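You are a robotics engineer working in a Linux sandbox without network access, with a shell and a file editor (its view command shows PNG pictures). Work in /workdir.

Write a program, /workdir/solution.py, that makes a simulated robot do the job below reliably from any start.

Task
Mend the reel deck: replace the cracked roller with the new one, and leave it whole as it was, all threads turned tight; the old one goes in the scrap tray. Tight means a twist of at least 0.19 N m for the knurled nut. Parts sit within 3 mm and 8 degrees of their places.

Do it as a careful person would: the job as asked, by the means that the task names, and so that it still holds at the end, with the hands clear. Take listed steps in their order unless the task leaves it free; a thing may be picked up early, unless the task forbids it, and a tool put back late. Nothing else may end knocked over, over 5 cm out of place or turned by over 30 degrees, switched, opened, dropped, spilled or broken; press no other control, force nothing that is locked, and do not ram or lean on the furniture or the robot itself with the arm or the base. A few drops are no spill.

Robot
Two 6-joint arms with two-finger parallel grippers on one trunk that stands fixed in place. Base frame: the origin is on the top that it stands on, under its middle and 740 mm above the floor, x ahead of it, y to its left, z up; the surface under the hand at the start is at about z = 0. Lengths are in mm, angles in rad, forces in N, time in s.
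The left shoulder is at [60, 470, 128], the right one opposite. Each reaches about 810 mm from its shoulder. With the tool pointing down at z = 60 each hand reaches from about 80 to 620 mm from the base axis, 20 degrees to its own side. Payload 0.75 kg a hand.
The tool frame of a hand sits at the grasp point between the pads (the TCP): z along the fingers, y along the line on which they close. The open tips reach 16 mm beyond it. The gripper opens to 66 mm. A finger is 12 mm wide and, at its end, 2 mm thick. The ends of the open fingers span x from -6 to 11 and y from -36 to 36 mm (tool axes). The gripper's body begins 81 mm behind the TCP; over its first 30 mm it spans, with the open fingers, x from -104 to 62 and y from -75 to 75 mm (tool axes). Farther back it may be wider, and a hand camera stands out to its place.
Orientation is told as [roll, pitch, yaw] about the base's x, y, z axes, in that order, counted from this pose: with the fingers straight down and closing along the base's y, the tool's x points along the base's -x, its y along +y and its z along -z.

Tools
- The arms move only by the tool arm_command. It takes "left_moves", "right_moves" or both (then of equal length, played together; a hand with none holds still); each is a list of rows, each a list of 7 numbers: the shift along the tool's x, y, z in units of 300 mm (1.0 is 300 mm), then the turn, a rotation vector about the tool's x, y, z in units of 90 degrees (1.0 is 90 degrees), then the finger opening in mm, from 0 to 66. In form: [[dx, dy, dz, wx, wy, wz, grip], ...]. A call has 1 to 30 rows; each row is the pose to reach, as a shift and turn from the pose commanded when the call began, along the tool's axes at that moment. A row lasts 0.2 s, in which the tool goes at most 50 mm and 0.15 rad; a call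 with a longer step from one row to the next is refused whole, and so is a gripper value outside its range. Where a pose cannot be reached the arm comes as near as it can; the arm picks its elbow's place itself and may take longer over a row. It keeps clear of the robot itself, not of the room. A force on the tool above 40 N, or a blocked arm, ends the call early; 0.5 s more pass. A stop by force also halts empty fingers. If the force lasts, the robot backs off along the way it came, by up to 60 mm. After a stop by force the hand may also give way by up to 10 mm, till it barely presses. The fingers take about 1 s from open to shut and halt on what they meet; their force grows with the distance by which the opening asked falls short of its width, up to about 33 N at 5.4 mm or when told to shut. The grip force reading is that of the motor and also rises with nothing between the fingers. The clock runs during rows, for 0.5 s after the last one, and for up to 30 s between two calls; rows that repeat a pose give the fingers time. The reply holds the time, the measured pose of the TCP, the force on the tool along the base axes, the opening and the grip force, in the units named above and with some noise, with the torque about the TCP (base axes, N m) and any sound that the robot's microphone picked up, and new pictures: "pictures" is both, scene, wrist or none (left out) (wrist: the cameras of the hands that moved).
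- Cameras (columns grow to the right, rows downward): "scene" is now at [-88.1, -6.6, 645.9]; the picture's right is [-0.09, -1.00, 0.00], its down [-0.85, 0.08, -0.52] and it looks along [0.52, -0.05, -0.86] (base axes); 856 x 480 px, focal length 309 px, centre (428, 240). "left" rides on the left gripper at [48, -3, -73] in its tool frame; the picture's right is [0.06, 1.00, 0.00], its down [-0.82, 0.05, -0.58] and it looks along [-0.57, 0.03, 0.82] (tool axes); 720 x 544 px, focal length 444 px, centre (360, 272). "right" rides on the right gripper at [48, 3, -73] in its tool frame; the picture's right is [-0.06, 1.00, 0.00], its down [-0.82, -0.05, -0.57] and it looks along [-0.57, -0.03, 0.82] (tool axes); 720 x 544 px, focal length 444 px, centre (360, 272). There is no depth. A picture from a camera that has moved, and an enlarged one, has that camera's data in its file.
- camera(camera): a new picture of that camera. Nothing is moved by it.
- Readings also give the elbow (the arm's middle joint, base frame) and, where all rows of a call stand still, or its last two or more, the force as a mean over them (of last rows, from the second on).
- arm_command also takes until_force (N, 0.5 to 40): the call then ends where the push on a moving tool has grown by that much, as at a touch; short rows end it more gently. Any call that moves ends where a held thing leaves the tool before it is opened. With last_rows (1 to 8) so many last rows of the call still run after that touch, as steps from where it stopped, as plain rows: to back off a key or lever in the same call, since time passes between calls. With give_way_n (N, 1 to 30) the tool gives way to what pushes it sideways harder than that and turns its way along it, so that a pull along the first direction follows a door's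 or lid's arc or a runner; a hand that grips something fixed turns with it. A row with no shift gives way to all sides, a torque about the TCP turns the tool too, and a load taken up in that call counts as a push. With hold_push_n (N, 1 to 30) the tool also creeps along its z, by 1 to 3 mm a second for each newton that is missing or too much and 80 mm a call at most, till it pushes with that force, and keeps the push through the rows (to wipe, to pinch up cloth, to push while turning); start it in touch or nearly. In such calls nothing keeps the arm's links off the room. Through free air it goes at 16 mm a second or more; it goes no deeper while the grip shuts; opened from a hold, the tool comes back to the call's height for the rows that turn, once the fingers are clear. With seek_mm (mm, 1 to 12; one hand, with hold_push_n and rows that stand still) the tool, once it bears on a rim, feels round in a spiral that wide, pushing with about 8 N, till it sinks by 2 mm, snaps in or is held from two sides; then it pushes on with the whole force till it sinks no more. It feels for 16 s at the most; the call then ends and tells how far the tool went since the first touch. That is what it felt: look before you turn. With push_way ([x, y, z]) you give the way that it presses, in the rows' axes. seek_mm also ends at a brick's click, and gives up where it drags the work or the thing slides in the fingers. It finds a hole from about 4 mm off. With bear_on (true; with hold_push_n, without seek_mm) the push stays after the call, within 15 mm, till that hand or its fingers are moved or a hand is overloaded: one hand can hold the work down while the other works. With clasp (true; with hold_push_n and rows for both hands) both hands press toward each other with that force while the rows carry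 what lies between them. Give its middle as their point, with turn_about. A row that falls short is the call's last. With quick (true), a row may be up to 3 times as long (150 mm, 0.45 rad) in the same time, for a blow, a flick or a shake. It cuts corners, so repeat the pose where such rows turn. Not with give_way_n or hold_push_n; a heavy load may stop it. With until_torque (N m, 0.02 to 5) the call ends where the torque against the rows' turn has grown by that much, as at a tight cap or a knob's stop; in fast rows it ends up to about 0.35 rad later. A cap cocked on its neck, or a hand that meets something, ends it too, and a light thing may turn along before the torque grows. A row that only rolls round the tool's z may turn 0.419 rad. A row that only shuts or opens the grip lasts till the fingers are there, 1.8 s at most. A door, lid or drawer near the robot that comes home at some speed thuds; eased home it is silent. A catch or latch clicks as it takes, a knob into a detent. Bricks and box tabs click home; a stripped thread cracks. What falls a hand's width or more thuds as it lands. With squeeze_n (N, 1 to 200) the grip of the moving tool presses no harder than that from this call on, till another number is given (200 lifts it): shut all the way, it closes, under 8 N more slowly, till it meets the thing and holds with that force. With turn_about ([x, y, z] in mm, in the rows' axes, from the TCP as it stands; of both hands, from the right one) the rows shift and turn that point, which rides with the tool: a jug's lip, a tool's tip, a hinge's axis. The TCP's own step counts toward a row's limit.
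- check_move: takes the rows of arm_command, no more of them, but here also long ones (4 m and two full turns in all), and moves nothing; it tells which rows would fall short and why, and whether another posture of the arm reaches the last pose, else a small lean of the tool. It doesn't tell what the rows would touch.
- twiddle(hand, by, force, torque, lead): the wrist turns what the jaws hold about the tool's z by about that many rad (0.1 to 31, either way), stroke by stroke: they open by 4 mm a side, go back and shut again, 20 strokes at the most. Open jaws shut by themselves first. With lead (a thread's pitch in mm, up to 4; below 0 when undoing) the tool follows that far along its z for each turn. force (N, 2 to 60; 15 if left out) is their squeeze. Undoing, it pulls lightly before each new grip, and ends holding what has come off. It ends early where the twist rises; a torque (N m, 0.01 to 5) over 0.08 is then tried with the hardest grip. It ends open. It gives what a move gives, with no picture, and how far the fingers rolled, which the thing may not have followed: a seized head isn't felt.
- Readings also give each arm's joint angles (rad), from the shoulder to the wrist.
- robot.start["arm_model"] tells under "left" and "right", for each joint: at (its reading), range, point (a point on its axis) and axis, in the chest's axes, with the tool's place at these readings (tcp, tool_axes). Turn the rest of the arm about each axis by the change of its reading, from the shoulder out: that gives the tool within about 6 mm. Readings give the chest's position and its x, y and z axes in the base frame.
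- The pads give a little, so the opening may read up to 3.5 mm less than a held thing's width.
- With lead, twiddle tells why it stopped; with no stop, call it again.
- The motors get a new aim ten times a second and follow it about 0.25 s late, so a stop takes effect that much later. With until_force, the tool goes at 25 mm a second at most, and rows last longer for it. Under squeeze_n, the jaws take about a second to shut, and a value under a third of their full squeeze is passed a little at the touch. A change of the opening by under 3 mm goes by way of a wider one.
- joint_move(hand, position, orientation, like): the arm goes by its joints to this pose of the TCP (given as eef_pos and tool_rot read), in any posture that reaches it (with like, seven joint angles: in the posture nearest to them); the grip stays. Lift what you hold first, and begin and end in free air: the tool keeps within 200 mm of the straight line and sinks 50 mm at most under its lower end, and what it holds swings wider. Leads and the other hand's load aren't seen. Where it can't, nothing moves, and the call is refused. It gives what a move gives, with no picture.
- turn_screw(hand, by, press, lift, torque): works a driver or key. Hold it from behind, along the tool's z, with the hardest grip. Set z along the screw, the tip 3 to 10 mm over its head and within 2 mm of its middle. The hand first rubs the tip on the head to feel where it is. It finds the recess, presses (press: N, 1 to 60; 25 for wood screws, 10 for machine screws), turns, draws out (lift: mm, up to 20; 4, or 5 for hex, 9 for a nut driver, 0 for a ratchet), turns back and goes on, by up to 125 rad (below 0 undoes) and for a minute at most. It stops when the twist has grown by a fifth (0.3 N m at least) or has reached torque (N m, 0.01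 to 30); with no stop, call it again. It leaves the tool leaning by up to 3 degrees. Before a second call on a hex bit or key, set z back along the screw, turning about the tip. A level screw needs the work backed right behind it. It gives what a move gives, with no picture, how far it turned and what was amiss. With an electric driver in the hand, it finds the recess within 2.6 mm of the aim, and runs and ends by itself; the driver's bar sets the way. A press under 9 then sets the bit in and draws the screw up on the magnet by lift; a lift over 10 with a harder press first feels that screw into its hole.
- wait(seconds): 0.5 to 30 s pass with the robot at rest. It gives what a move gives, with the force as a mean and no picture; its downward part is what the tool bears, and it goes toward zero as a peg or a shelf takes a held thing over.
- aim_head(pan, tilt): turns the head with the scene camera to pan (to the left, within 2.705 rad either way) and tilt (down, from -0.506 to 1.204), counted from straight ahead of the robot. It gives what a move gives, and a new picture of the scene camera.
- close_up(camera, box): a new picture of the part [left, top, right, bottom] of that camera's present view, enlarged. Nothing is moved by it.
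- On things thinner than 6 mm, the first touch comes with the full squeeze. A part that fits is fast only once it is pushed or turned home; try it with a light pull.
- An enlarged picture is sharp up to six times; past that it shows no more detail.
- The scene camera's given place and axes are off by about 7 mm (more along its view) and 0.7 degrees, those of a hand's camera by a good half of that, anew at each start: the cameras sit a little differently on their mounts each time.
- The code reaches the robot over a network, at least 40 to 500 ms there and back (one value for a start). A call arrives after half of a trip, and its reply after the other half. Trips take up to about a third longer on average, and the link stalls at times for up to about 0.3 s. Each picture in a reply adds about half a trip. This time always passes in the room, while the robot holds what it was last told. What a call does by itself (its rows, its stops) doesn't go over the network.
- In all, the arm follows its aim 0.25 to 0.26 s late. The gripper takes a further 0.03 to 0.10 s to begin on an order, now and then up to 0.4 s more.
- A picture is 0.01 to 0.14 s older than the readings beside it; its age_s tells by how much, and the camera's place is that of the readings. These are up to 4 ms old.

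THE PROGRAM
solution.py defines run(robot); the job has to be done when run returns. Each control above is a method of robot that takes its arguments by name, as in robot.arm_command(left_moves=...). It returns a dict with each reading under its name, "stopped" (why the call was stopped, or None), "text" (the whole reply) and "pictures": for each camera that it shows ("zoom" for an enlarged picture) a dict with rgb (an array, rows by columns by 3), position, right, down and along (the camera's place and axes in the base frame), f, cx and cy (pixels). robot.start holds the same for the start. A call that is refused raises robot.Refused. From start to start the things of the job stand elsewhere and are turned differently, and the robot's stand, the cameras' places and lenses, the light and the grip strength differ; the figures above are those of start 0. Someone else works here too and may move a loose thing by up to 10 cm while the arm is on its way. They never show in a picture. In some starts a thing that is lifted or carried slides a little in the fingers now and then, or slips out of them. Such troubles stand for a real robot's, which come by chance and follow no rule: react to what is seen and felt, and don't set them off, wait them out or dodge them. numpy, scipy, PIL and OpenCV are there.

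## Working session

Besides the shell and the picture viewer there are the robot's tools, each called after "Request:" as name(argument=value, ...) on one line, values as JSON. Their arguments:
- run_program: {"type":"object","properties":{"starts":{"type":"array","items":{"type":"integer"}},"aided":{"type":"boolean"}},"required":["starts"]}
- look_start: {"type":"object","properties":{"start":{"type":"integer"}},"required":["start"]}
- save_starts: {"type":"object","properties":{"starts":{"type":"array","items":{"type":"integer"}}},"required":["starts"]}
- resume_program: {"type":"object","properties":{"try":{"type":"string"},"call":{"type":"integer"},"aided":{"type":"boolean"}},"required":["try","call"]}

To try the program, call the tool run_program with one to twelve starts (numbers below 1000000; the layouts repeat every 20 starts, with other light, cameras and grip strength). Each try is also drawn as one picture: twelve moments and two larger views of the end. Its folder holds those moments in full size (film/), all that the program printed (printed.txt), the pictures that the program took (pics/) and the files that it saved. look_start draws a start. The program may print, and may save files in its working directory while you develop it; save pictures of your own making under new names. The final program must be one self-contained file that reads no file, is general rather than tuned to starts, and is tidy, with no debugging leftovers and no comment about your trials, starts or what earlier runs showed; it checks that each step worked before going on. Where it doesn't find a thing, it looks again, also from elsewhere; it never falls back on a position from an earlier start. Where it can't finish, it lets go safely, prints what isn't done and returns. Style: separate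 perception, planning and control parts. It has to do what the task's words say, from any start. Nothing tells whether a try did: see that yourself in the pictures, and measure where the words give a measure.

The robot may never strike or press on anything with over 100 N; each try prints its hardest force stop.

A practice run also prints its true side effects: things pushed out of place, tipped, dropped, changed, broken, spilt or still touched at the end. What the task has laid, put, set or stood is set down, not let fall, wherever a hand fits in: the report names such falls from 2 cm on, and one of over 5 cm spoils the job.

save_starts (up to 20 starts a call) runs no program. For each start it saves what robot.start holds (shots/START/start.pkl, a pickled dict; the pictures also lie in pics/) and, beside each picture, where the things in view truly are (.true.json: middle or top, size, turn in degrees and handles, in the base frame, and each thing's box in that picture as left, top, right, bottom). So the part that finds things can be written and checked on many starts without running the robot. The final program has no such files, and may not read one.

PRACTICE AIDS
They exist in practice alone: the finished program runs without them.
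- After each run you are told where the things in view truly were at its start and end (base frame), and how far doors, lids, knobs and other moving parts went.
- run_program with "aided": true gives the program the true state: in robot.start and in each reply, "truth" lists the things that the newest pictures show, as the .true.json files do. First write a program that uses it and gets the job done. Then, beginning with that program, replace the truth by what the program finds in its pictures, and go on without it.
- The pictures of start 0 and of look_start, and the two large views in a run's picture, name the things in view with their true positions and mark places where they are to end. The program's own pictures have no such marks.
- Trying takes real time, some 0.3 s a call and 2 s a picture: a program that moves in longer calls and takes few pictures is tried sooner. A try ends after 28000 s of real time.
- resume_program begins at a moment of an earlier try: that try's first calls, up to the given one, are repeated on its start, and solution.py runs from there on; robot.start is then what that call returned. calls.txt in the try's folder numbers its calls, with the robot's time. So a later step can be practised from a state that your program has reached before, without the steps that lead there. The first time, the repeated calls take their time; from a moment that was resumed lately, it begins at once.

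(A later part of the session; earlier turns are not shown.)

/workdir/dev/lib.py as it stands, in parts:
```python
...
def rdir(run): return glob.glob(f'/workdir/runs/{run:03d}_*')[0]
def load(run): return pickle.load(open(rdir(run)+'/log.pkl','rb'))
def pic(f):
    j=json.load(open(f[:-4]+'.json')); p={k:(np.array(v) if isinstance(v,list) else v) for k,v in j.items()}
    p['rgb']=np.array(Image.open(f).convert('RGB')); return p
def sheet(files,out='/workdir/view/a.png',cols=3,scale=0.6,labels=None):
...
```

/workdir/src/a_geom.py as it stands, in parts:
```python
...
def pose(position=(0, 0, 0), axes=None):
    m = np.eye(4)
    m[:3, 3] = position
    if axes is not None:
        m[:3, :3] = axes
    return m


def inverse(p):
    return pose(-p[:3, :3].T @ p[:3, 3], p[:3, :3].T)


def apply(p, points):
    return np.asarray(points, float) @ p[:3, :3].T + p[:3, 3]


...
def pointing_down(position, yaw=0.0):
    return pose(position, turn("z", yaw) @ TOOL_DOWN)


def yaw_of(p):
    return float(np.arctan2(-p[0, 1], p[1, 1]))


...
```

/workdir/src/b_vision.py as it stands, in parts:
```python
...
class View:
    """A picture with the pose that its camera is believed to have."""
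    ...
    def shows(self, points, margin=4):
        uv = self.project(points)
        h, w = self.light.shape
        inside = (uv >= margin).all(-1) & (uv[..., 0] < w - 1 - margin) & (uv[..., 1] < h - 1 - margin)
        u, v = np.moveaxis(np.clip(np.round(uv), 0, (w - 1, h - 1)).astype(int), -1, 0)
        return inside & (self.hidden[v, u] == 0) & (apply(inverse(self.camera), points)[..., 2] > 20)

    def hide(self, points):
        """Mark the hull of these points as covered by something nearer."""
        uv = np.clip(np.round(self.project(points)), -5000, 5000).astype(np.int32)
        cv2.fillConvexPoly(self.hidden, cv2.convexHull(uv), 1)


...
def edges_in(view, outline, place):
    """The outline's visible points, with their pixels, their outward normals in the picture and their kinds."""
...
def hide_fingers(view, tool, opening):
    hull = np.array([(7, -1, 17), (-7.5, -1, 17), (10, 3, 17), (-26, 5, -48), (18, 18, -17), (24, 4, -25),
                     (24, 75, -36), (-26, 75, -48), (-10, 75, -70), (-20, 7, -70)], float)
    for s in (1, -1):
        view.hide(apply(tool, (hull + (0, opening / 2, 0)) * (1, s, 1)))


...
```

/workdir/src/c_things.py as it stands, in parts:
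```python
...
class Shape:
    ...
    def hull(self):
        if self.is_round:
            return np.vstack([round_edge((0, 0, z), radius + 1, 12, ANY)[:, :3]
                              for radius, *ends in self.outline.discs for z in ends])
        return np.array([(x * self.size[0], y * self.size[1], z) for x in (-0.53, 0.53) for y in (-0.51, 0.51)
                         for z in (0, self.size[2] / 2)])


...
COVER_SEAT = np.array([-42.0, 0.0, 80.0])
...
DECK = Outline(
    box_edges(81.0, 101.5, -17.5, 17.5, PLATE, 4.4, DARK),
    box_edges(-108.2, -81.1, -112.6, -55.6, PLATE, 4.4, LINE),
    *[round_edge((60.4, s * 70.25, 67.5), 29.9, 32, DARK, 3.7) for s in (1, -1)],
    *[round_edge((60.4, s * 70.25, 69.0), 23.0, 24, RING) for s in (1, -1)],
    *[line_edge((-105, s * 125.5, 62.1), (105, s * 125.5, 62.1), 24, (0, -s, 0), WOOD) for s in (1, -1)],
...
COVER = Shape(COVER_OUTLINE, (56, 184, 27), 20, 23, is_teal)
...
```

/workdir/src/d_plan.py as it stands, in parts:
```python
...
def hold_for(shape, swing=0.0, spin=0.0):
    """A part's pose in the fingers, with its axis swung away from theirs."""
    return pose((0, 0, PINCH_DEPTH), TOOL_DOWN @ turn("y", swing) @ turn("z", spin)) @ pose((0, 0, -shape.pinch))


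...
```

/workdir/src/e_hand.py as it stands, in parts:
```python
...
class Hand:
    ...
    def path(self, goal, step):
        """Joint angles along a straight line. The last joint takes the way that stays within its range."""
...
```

View /workdir/start0/pics/000_scene.png

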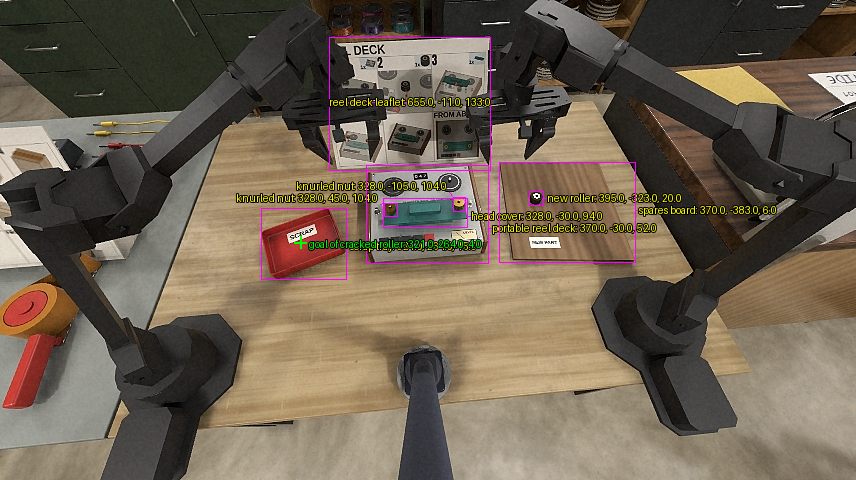

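```bash
cd /workdir && ls runs/ runs/010_*; grep -n "" runs/010_*/printed.txt | cut -c1-260 | sed -n 1,60p
```

```text
runs/:
002_start0
003_start0
004_start0
005_start0
006_start0
007_start0
008_start0
009_start0
010_start0

runs/010_start0:
calls.txt
film
film.png
log.pkl
pics
printed.txt
solution.py
views.pkl
1:[8 t12] find_deck -> True 314/342 (array([363.49, -38.25, 0. ]), np.float64(-0.08039490308040584))
2:[8 t12] find_tray -> True [316.72 259.65 0. ]
3:Done: find the things.
4:[12 t18] look pic3 tcp [-75.95 59.68 187.93] Fz -6.7 deck 168/183 d[ -8.18 -15.06 1.23] 3.99deg
5:[14 t20] look pic4 tcp [-43.01 75.4 152.55] Fz 4.9 deck 139/146 d[ 0.57 0.87 -0.57] 0.16deg
6:[18 t23]  look pic5 tcp [-41.89 74.74 126.79] Fz 1.7 deck 122/137 d[-0.19 0.03 0.04] 0.15deg
7:[18 t23] sight -> True 56/77 left nut at [-42.08 75.15 94.15] tilt 0.3 | T [328.0, 45.0, 104.0] err [-0.1 0.1 1.7] yaw -90.0 tilt 0
8:[23 t32] stroke -> True wrist -2.59 Mz -0.07 w 25.2 tcp [-0.89 0.53 25.19] [([328.0, 45.0, 105.0], -153.0)]
9:[32 t46] stroke -> True wrist -2.60 Mz -0.08 w 25.0 tcp [-0.19 -1.47 30.39] [([328.0, 45.0, 106.0], 143.0)]
10:[37 t57] stroke -> True wrist -2.60 Mz -0.05 w 25.2 tcp [-0.49 0.53 27.29] [([328.0, 45.0, 107.0], 81.0)]
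11:[42 t67] stroke -> True wrist -2.60 Mz -0.02 w 25.1 tcp [ 0.41 -0.26 31.39] [([328.0, 45.0, 108.0], 18.0)]
12:[47 t77] stroke -> True wrist -2.60 Mz -0.03 w 24.8 tcp [-0.09 0.93 27.79] [([328.0, 45.0, 109.0], -46.0)]
13:[52 t88] stroke -> True wrist -2.60 Mz -0.08 w 25.2 tcp [-0.19 -0.77 34.79] [([328.0, 45.0, 109.0], -109.0)]
14:[57 t98] stroke -> True wrist -2.60 Mz -0.04 w 25.0 tcp [-0.09 -0.37 30.09] [([328.0, 45.0, 110.0], -174.0)]
15:[61 t102]  look pic6 tcp [-42.15 74.84 132.84] Fz -3.0 deck 124/140 d[ 0.14 -0.09 -0.15] 0.12deg
16:[61 t102] sight -> True 55/77 left nut at [-42.11 75.04 99.76] tilt 0.1 | T [328.0, 45.0, 110.0] err [-0.1 0. 1.3] yaw -174.0 tilt 0
17:[61 t102] pick left left nut
18:[64 t105]   look pic7 tcp [-42. 74.8 180.35] Fz -7.2 deck 146/153 d[-0.05 -0.05 0.41] 0.23deg
19:[64 t105]  sight -> True 73/77 left nut at [-41.95 75.39 100.68] tilt 1.5 | T [328.0, 45.0, 110.0] err [-0.3 0.4 2.2] yaw -174.0 tilt 0
20:[66 t106]   look pic8 tcp [-43.21 75.44 154.91] Fz 3.6 deck 133/143 d[0.09 0.04 0.16] 0.28deg
21:[66 t106]  sight -> True 65/78 left nut at [-41.96 75.36 100.72] tilt 2.0 | T [328.0, 45.0, 110.0] err [-0.4 0.4 2.2] yaw -174.0 tilt 0
22:[71 t113]  let_go left
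23:[75 t117] look pic9 tcp [-42.38 75.53 155.92] Fz -0.6 deck 135/144 d[-0.07 -0.01 -0.39] 0.18deg
24:[80 t121]  look pic10 tcp [-41.78 74.99 135.5 ] Fz -6.0 deck 129/143 d[0. 0.17 0.09] 0.12deg
25:[80 t121] sight -> True 59/78 left nut at [-41.94 75.39 100.1 ] tilt 1.1 | T [328.0, 45.0, 110.0] err [-0.1 0.3 1.6] yaw -173.0 tilt 0
26:[85 t130] stroke -> True wrist -2.60 Mz -0.05 w 25.2 tcp [ 0.32 0.29 32.5 ] [([328.0, 45.0, 110.0], 124.0)]
27:[89 t134]  look pic11 tcp [-41.6 75.2 133.47] Fz -7.7 deck 125/142 d[-0.02 0.01 0.47] 0.04deg
28:[89 t134] sight -> True 57/77 left nut at [-42.03 75.01 100.25] tilt 0.5 | T [328.0, 45.0, 110.0] err [-0. -0.1 1.7] yaw 124.0 tilt 0
29:[89 t134] pick left left nut
30:[91 t136]   look pic12 tcp [-41.43 75.01 181.31] Fz -7.4 deck 145/153 d[-0.03 -0.29 -0.36] 0.27deg
31:[91 t136]  sight -> True 74/77 left nut at [-41.59 75.13 100.83] tilt 1.8 | T [328.0, 45.0, 110.0] err [0. 0.1 2.3] yaw 124.0 tilt 0
32:[93 t138]   look pic13 tcp [-43.57 73.14 154.95] Fz 3.0 deck 130/141 d[-0.14 -0.07 0.24] 0.30deg
33:[93 t138]  sight -> True 69/77 left nut at [-41.6 75.05 100.73] tilt 2.2 | T [328.0, 45.0, 110.0] err [-0. 0. 2.2] yaw 124.0 tilt 0
34:[98 t144]  look pic14 tcp [-42.6 74.58 154.62] Fz -7.5 deck 84/90 d[0.07 0.13 0.17] 0.07deg held 35/53 [-0.65 0.16 25.67] [-1.4 -0.2] w25.0 left nut at [-41.05 74.6 128.98] tilt 1.8 | T [328.0, 44.0, 140.0] err [0.7 0.3 0.5] yaw 123.0 tilt 1
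35:[98 t144] take left left nut
36:[98 t144] put_aside left left nut
37:[99 t144]  set_down left nut [128. 240. 0.] yaw -0.59
38:[102 t150]   look pic16 tcp [-236.78 278.1 42.62] Fz 5.7 held 47/54 [-0.92 -0.04 26. ] [-0.9 0.4] w25.0 left nut at [-235.44 277.09 16.65] tilt 0.9 | T [133.0, 248.0, 27.0] err [ 1.5 -0.7 1.2] yaw 123.0 tilt 1
39:[104 t153]   let_go left
40:[107 t156]    look pic17 tcp [-236.28 275.9 69.12] Fz -9.2
41:[107 t156]   sight -> True 72/78 left nut at [-236.8 277.42 0.93] tilt 0.7 | T [133.0, 248.0, 12.0] err [ 0.1 -0.6 0.4] yaw 123.0 tilt 0
42:Done: take off the left nut.
43:[113 t167] look pic18 tcp [-72.08 -87.15 187.54] Fz -7.1 deck 197/197 d[ -4.11 -12.1 0.84] 3.22deg
44:[115 t168] look pic19 tcp [-42.12 -74.68 153.26] Fz -3.0 deck 149/152 d[ 0.17 0.13 -0.28] 0.17deg
45:[118 t171]  look pic20 tcp [-42.13 -75.7 126.53] Fz 4.7 deck 138/141 d[-0.11 -0.22 -0.13] 0.03deg
46:[118 t171] sight -> True 63/78 right nut at [-41.8 -75.17 93.22] tilt 0.5 | T [328.0, -105.0, 104.0] err [ 0.1 -0.1 0.7] yaw -90.0 tilt 0
47:[124 t180] stroke -> True wrist -2.60 Mz -0.1 w 25.0 tcp [-0.43 -0.3 25.43] [([328.0, -105.0, 105.0], -153.0)]
48:[130 t192] stroke -> True wrist -2.60 Mz -0.05 w 25.2 tcp [-0.13 -0.4 25.43] [([328.0, -105.0, 106.0], 143.0)]
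49:[136 t202] stroke -> True wrist -2.60 Mz -0.05 w 25.0 tcp [ 0.67 0.5 30.53] [([328.0, -105.0, 107.0], 80.0)]
50:[142 t214] stroke -> True wrist -2.60 Mz -0.07 w 25.0 tcp [ 0.47 0.3 30.03] [([328.0, -105.0, 108.0], 15.0)]
51:[147 t224] stroke -> True wrist -2.60 Mz -0.08 w 25.2 tcp [-0.63 -0.7 30.53] [([328.0, -105.0, 109.0], -48.0)]
52:[154 t236] stroke -> True wrist -2.60 Mz -0.06 w 25.0 tcp [ 1.87 1.1 30.33] [([328.0, -105.0, 109.0], -112.0)]
53:[160 t247] stroke -> True wrist -2.60 Mz -0.04 w 25.2 tcp [ 0.17 0.6 33.53] [([328.0, -105.0, 110.0], -175.0)]
54:[165 t258] stroke -> True wrist -2.60 Mz -0.06 w 25.0 tcp [ 0.67 -0.3 29.83] [([328.0, -105.0, 110.0], 121.0)]
55:[169 t262]  look pic21 tcp [-41.95 -74.79 134.04] Fz 1.3 deck 134/144 d[ 0.17 -0.09 -0.29] 0.06deg
56:[169 t262] sight -> True 69/78 right nut at [-41.45 -75.24 99.01] tilt 0.3 | T [328.0, -105.0, 110.0] err [ 0.5 -0.2 0.5] yaw 121.0 tilt 0
57:[169 t262] pick right right nut
58:[171 t264]   look pic22 tcp [-41.73 -75.27 178.73] Fz -7.1 deck 152/158 d[-0.28 0.12 0.39] 0.09deg
59:[171 t264]  sight -> True 73/78 right nut at [-41.39 -75.42 99.06] tilt 0.6 | T [328.0, -105.0, 110.0] err [ 0.5 -0.4 0.6] yaw 121.0 tilt 0
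60:[173 t265]   look pic23 tcp [-41.49 -74.99 151.56] Fz 5.0 deck 143/148 d[ 0.04 -0.02 -0.27] 0.09deg
```

```bash
cd /workdir && grep -n "" runs/010_*/printed.txt | cut -c1-280 | sed -n 108,175p; ls runs/010_*/pics | wc -l
```

```text
108:[262 t394]   look pic45 tcp [-44.91 295.37 63.52] Fz -7.6
109:[262 t394]  sight -> True 75/103 70/102 (1.7s) cracked roller at [-43.82 297.32 4.63] tilt 0.8 | T [327.0, 271.0, 13.0] err [-0.9 -3.7 0.6] yaw 22.0 tilt 0
110:Done: put the cracked roller in the scrap tray.
111:[262 t394] take right new roller
112:[262 t394]  search new roller
113:[267 t400]   candidates -> [array([ 384., -329., 5.]), array([445., -38., 63.])]
114:[270 t406]    look pic49 tcp [ 20.67 -291.12 82.03] Fz 4.8
115:[270 t406]   sight -> True 90/103 51/110 (1.8s) new roller at [ 28.44 -293.85 10.52] tilt 1.1 | T [395.0, -323.0, 20.0] err [ 3.3 -1. -0.5] yaw -61.0 tilt 0
116:[270 t406]  pick right new roller
117:[272 t407]    look pic50 tcp [ 28.87 -293.01 86.13] Fz -2.3
118:[272 t407]   sight -> True 90/103 new roller at [ 28.39 -294.01 10.55] tilt 1.1 | T [395.0, -323.0, 20.0] err [ 3.3 -1.1 -0.5] yaw -61.0 tilt 0
119:[274 t409]    look pic51 tcp [ 28.57 -293.81 59.13] Fz 5.7
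120:[274 t409]   sight -> True 88/103 new roller at [ 28.61 -294.18 10.6 ] tilt 1.1 | T [395.0, -323.0, 20.0] err [ 3.5 -1.3 -0.4] yaw -61.0 tilt 0
121:[279 t414]   look pic52 tcp [ 28.67 -294.01 62.63] Fz -8.3 held 58/78 [-0.43 -0.11 22.08] [-2.5 0.8] w28.6 new roller at [ 29.46 -293.51 40.56] tilt 1.3 | T [396.0, -322.0, 50.0] err [ 3.6 -1.3 -0.4] yaw -60.0 tilt 0
122:[279 t414] insert right new roller
123:[283 t421]  look pic53 tcp [-44.41 -25.53 144.83] Fz 5.5 deck 100/100 d[-0.61 -0.42 -0.5 ] 0.55deg held 54/78 [-0.56 -0.15 22.18] [-1.6 1. ] w28.6 new roller at [-43.23 -24.58 122.69] tilt 0.9 | T [326.0, -55.0, 132.0] err [ 0.6 0.4 -0.3] yaw -60.0 tilt 2
124:[286 t424]  look pic54 tcp [-42.05 -25.43 118.38] Fz -4.3 deck 79/81 d[0.17 0.4 0.15] 0.12deg held 59/78 [-0.48 -0.15 22.12] [-2.2 1. ] w28.6 new roller at [-41.33 -24.66 96.27] tilt 0.7 | T [328.0, -55.0, 106.0] err [ 0.8 0.4 -0.7] yaw -60.0 tilt 1
125:[291 t429]  look pic55 tcp [-43.39 -26.02 110.79] Fz 1.5 deck 78/81 d[-0.15 -0.09 -0.39] 0.08deg held 59/78 [-0.51 -0.13 22.18] [-2.1 1. ] w28.6 new roller at [-42.43 -24.97 88.65] tilt 0.2 | T [327.0, -56.0, 98.0] err [ 0.6 1. -0.4] yaw -60.0 tilt 2
126:[293 t431]  look pic56 tcp [-42.53 -25.92 100.51] Fz 4.2 deck 73/77 d[-0.04 0. 0.22] 0.06deg held 60/78 [-0.5 -0.13 22.18] [-2.2 1. ] w28.6 new roller at [-41.62 -25.02 78.36] tilt 0.2 | T [328.0, -56.0, 88.0] err [ 0.4 1. -0.6] yaw -60.0 tilt 1
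127:[294 t434]  let_go right
128:[297 t437]   look pic57 tcp [-43.02 -27.49 124.35] Fz -7.2 deck 103/105 d[0.31 0.13 0.03] 0.06deg
129:[297 t437]  sight -> True 82/103 new roller at [-41.61 -24.75 65.73] tilt 0.7 | T [328.0, -55.0, 75.0] err [ 0.3 0.2 -0.3] yaw -60.0 tilt 0
130:Done: fit the new roller.
131:[297 t437] take right cover
132:[297 t437]  pick right cover
133:[302 t443]    look pic58 tcp [-236.88 -54.16 89.55] Fz 4.5
134:[302 t443]   sight -> True 78/81 (5.1s) cover at [-236.92 -54.41 0.15] tilt 0.0 | T [135.0, -85.0, 14.0] err [-1.9 0.6 -0.4] yaw -90.0 tilt 0
135:[304 t450]    look pic59 tcp [-237.38 -54.66 58.05] Fz 5.6
136:[304 t450]   sight -> True 69/72 cover at [-236.87 -54.07 0.11] tilt 0.1 | T [135.0, -85.0, 14.0] err [-1.9 0.9 -0.4] yaw -90.0 tilt 0
137:[309 t456]   look pic60 tcp [-237.98 -54.76 57.45] Fz -7.9 held 50/53 [-0.46 -0.06 31.11] [ 0.3 -0. ] w23.1 cover at [-237.89 -54.27 26.34] tilt 0.3 | T [134.0, -86.0, 40.0] err [-1.9 1.6 -0.2] yaw -90.0 tilt 0
138:[309 t456] insert right cover
139:[315 t464]  look pic61 tcp [-40.27 -1.13 164.21] Fz 0.5 deck 38/38 d[ 0.69 -0.34 0.67] 0.24deg held 48/53 [-0.52 -0.06 31.08] [0.4 0.1] w23.1 cover at [-40.32 -0.92 133.13] tilt 0.2 | T [329.0, -31.0, 146.0] err [0.7 0.1 0.6] yaw -90.0 tilt 0
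140:[318 t466]  look pic62 tcp [-42.5 -0.67 136.3 ] Fz 2.9 deck 19/19 d[-0.13 -0.04 -0.01] 0.04deg held 41/52 [-0.52 -0.1 31.06] [0.5 0.3] w23.1 cover at [-42.51 -0.43 105.24] tilt 0.1 | T [327.0, -31.0, 118.0] err [0.5 0.6 0.7] yaw -90.0 tilt 0
141:[323 t470]  look pic63 tcp [-41.83 -0.09 128.7 ] Fz 2.5 deck 14/19 d[ 0.07 -0.03 -0. ] 0.05deg held 43/53 [-0.54 -0.11 31.05] [0.5 0.4] w23.1 cover at [-41.87 0.12 97.65] tilt 0.2 | T [328.0, -30.0, 110.0] err [0.1 0.2 1.1] yaw -90.0 tilt 0
142:[325 t473]  look pic64 tcp [-42.63 0.01 119. ] Fz 5.2 deck 13/19 d[0. 0. 0.] 0.00deg held 43/53 [-0.54 -0.12 31.04] [0.5 0.6] w23.1 cover at [-41.87 0.12 97.65] tilt 0.2 | T [327.0, -30.0, 101.0] err [ 1.1 0.2 10.1] yaw -90.0 tilt 1
143:the right camera does not show the deck where it was; trying again
144:[329 t480] find_deck -> True 266/272 (array([363.34, -38.48, 0. ]), np.float64(-0.13511209232772353))
145:[329 t480] find_tray -> True [319.87 260.72 0. ]
146:[329 t480] take right cover
147:[329 t480] insert right cover
148:[331 t483]  look pic66 tcp [-66.4 -75.16 186.8 ] Fz -6.3 deck 26/35 d[0. 0. 0.] 0.00deg held 49/52 [-0.5 -0.1 31.25] [0.4 0.1] w23.1 cover at [-41.87 0.12 97.65] tilt 0.2 | T [303.0, -105.0, 169.0] err [ 25.1 75.2 -57.9] yaw -146.0 tilt 0
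149:the right camera does not show the deck where it was; trying again
150:[334 t488] find_deck -> True 264/272 (array([363.33, -38.37, 0. ]), np.float64(-0.12165731115837167))
151:[334 t488] find_tray -> True [319.9 260.85 0. ]
152:[334 t488] take right cover
153:[334 t488] insert right cover
154:[336 t491]  look pic68 tcp [-66.21 -75.16 186. ] Fz -6.8 deck 27/34 d[0. 0. 0.] 0.00deg held 51/52 [-0.44 -0.11 31.21] [0.4 0.2] w23.1 cover at [-41.87 0.12 97.65] tilt 0.2 | T [303.0, -105.0, 168.0] err [ 25.1 75.2 -56.9] yaw -146.0 tilt 1
155:the right camera does not show the deck where it was; trying again
156:[338 t494] find_deck -> True 265/272 (array([363.34, -38.37, 0. ]), np.float64(-0.12264327886059426))
157:[338 t494] find_tray -> True [320.06 261.08 0. ]
158:[338 t494] take right cover
159:[338 t494] insert right cover
160:[340 t498]  look pic70 tcp [-67.22 -74.77 188. ] Fz -5.8 deck 23/27 d[0. 0. 0.] 0.00deg held 50/52 [-0.4 -0.1 31.2] [0.4 0.2] w23.1 cover at [-41.87 0.12 97.65] tilt 0.2 | T [302.0, -105.0, 170.0] err [ 26.1 75.2 -58.9] yaw -146.0 tilt 1
161:the right camera does not show the deck where it was; trying again
162:[342 t501] find_deck -> True 265/272 (array([363.34, -38.38, -0. ]), np.float64(-0.12443043466716282))
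163:[342 t501] find_tray -> True [320.1 260.93 0. ]
164:[342 t501] take right cover
165:[342 t501] insert right cover
166:[344 t504]  look pic72 tcp [-66.32 -74.06 188.7 ] Fz -4.0 deck 26/34 d[0. 0. 0.] 0.00deg held 51/52 [-0.45 -0.12 31.21] [0.4 0.2] w23.1 cover at [-41.87 0.12 97.65] tilt 0.2 | T [303.0, -104.0, 171.0] err [ 25.1 74.2 -59.9] yaw -146.0 tilt 1
167:Stopped: the right camera does not show the deck where it was. Not done: fit the cover, fit and tighten the right nut, fit and tighten the left nut, bring the hands clear.
150
```

```bash
cd /workdir && ls runs/010_*/pics | grep png | sed -n 55,75p | tr '\n' ' '; cat > /tmp/s.py <<'E'
exec(open('/workdir/dev/lib.py').read())
fs=sorted(glob.glob(rdir(10)+'/pics/*.png'))
print([os.path.basename(f) for f in fs[:6]])
sel=[f for f in fs if os.path.basename(f).split('_')[0] in ('061','062','064','066','055','014')]
sheet(sel,cols=3,scale=0.75)
E
python3 /tmp/s.py
```

```text
320_right.png 324_right.png 327_right.png 333_right.png 335_right.png 339_right.png 344_right.png 346_right.png 352_right.png 358_right.png 361_right.png 366_right.png 368_right.png 373_zoom.png 375_right.png 378_zoom.png 380_right.png 382_zoom.png 384_right.png 387_zoom.png 389_right.png ['000_left.png', '000_right.png', '000_scene.png', '001_scene.png', '010_zoom.png', '015_left.png']Traceback (most recent call last):
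  File "/tmp/s.py", line 5, in <module>
    sheet(sel,cols=3,scale=0.75)
    ~~~~~^^^^^^^^^^^^^^^^^^^^^^^
  File "<string>", line 12, in sheet
ValueError: max() iterable argument is empty
```

View /workdir/view/a.png

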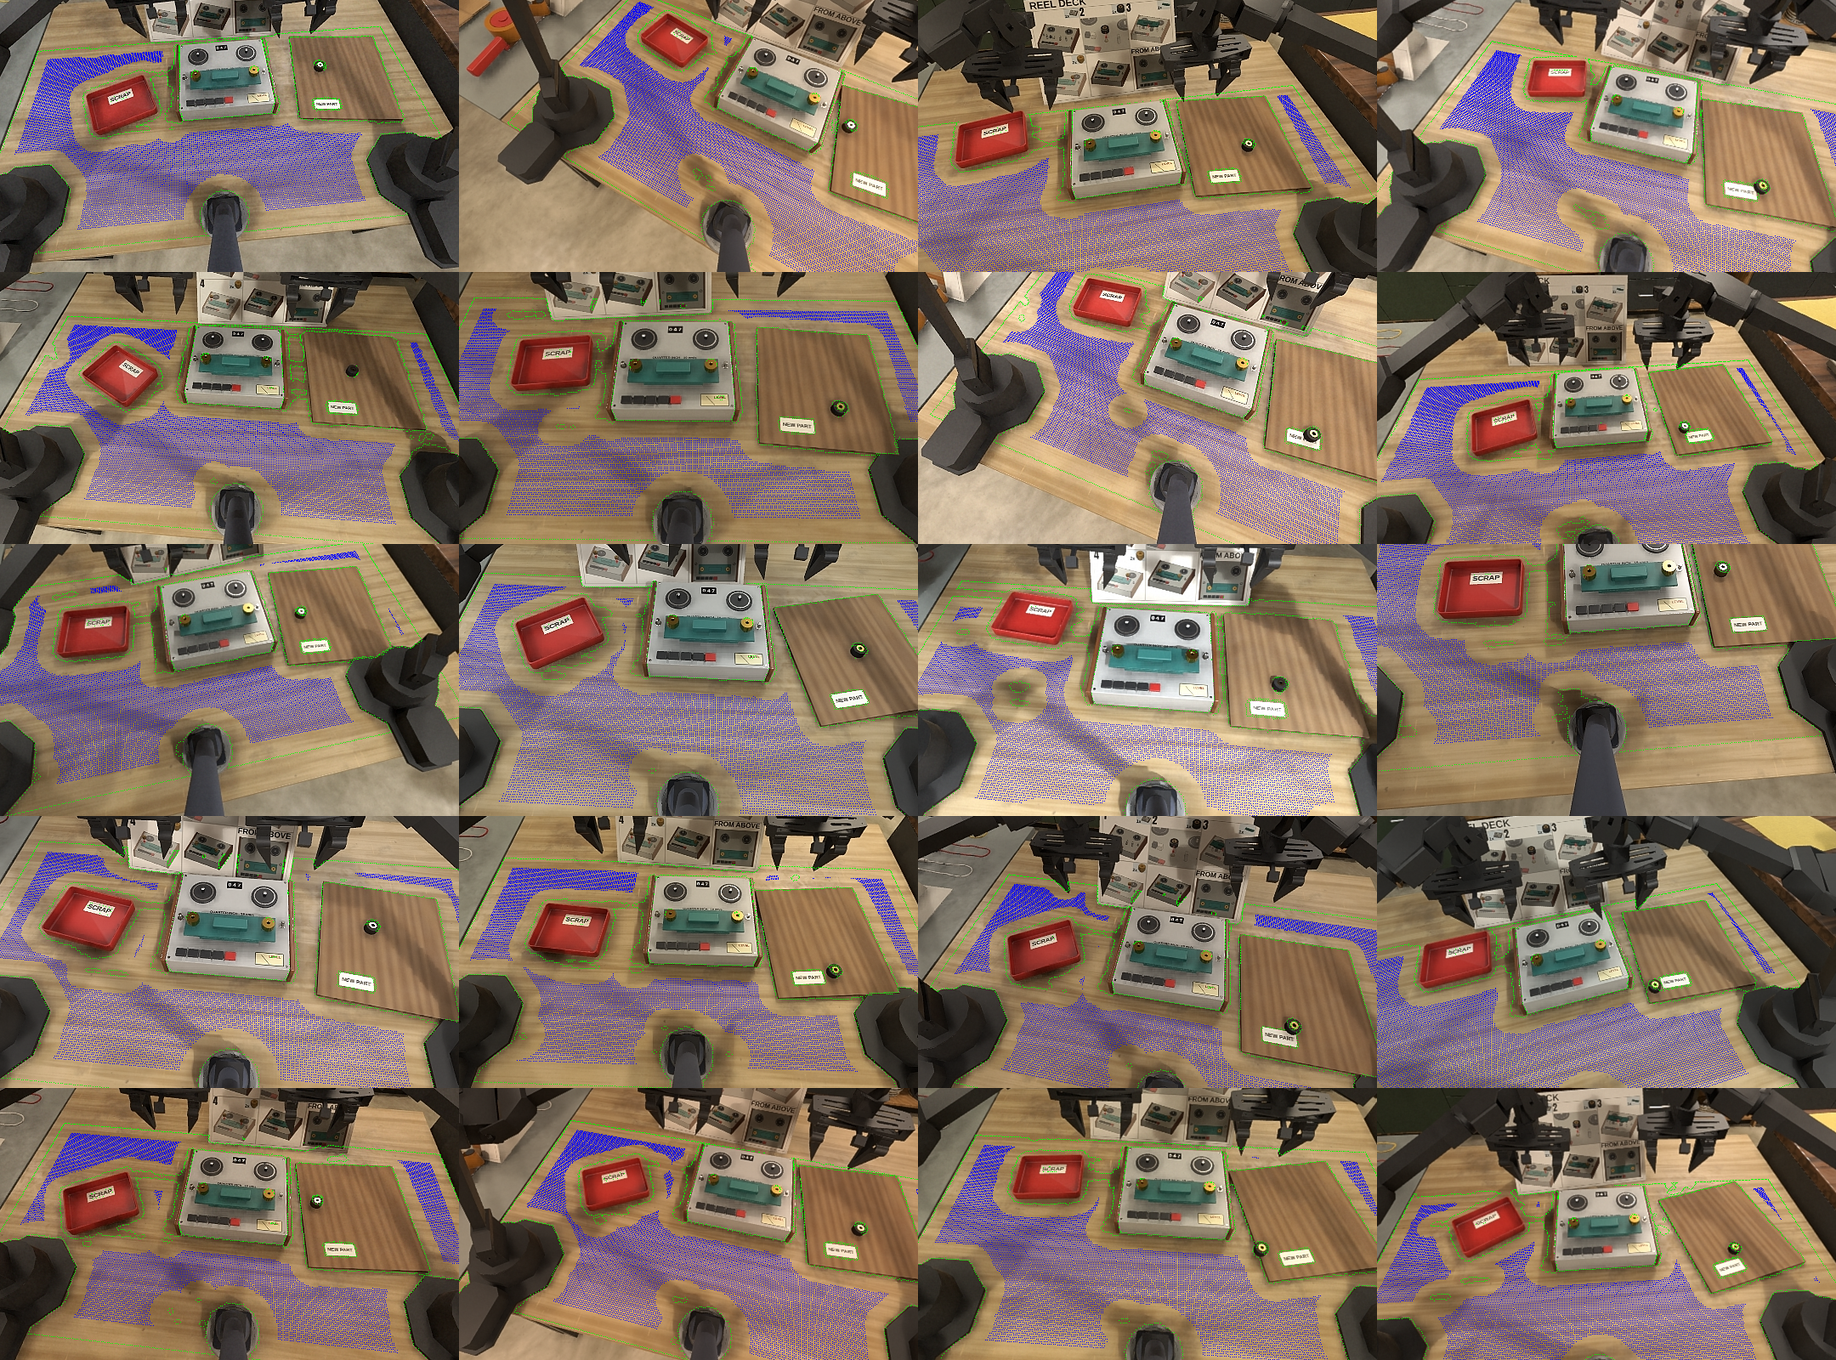

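```bash
cd /workdir && cat > /tmp/s.py <<'E'
exec(open('/workdir/dev/lib.py').read())
fs=sorted(glob.glob(rdir(10)+'/pics/*.png'))[3:]
sel=[fs[k-1] for k in (61,62,64,66,55,14)]
sheet(sel,cols=3,scale=0.75)
E
python3 /tmp/s.py
```

```text
(no output)
```

View /workdir/view/a.png

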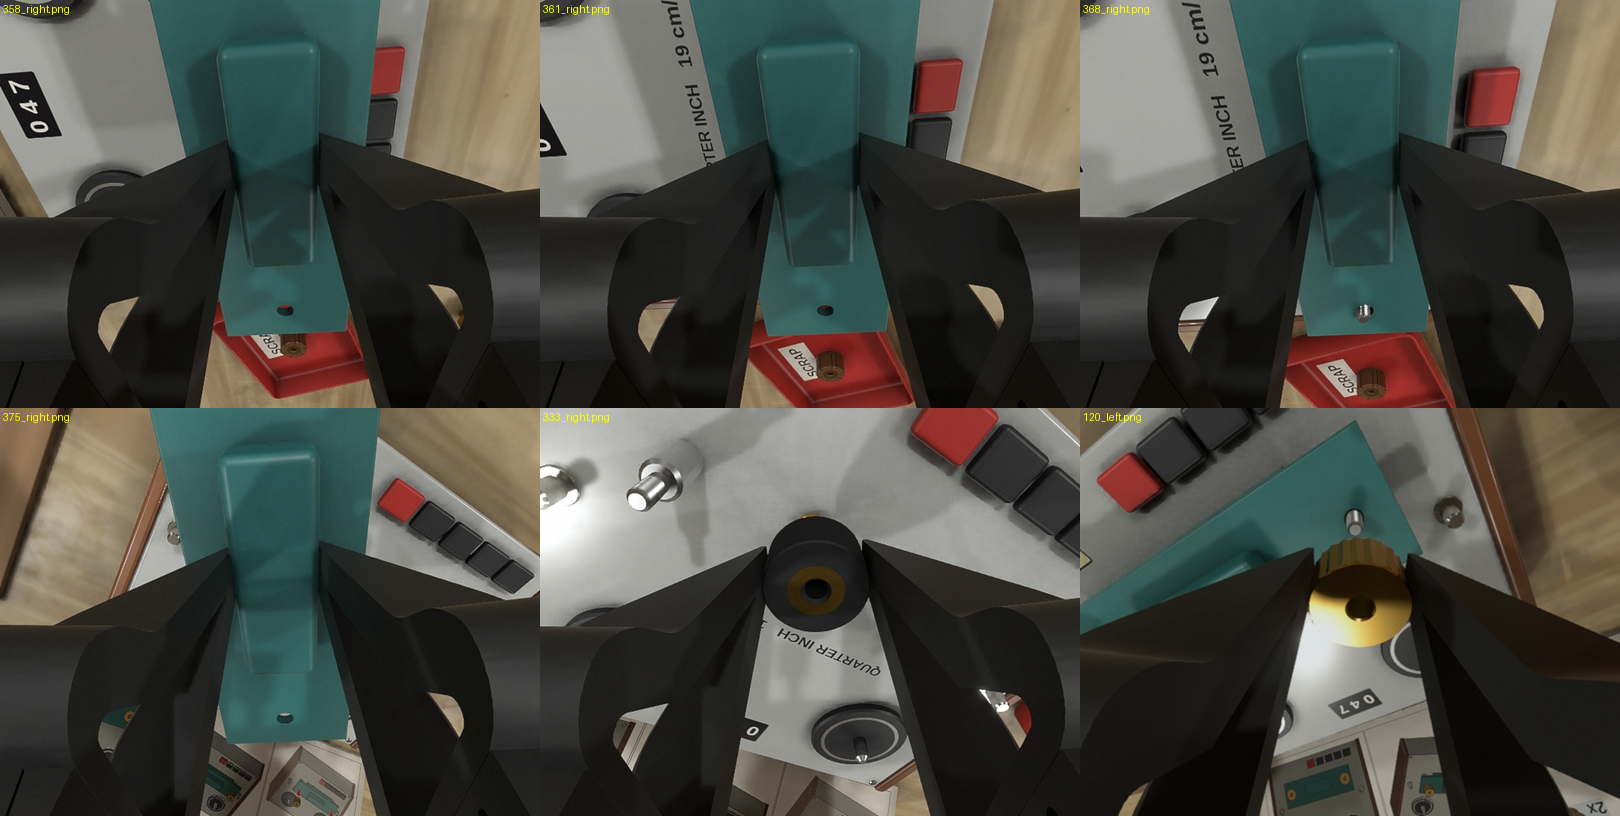

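```bash
cd /workdir && cat > /tmp/s.py <<'E'
exec(open('/workdir/dev/lib.py').read())
fs=sorted(glob.glob(rdir(10)+'/pics/*.png'))[3:]
p=pic(fs[60])
mount=inverse(pointing_down((0,0,0)))
L=load(10)
r=[l for l in L if l[1]=='camera'][0]
told_mount=pose((48,3,-73),np.array([[-0.06,1,0],[-0.82,-0.05,-0.57],[-0.57,-0.03,0.82]]).T)
for spin in (np.pi/2,-np.pi/2):
  for dx in (0,-30,30):
    for h in (20,54,80,110,140):
        hold=hold_for(COVER,spin=spin)
        tool=pose(COVER_SEAT+(dx,0,h))@inverse(hold)
        v=View(p,tool@told_mount); hide_fingers(v,tool,23); v.hide(apply(tool@hold,COVER.hull()))
        pts,_,_,_=edges_in(v,DECK,pose())
        print(round(yaw_of(tool),2),dx,h,round(tool[2,3]),v.shows(pts).sum())
E
python3 /tmp/s.py
```

```text
-1.57 0 20 132 10
-1.57 0 54 166 24
-1.57 0 80 192 32
-1.57 0 110 222 43
-1.57 0 140 252 50
-1.57 -30 20 132 0
-1.57 -30 54 166 0
-1.57 -30 80 192 11
-1.57 -30 110 222 38
-1.57 -30 140 252 54
-1.57 30 20 132 41
-1.57 30 54 166 48
-1.57 30 80 192 51
-1.57 30 110 222 48
-1.57 30 140 252 49
1.57 0 20 132 18
1.57 0 54 166 32
1.57 0 80 192 41
1.57 0 110 222 42
1.57 0 140 252 44
1.57 -30 20 132 0
1.57 -30 54 166 0
1.57 -30 80 192 18
1.57 -30 110 222 44
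1.57 -30 140 252 54
1.57 30 20 132 41
1.57 30 54 166 48
1.57 30 80 192 48
1.57 30 110 222 59
1.57 30 140 252 48
```

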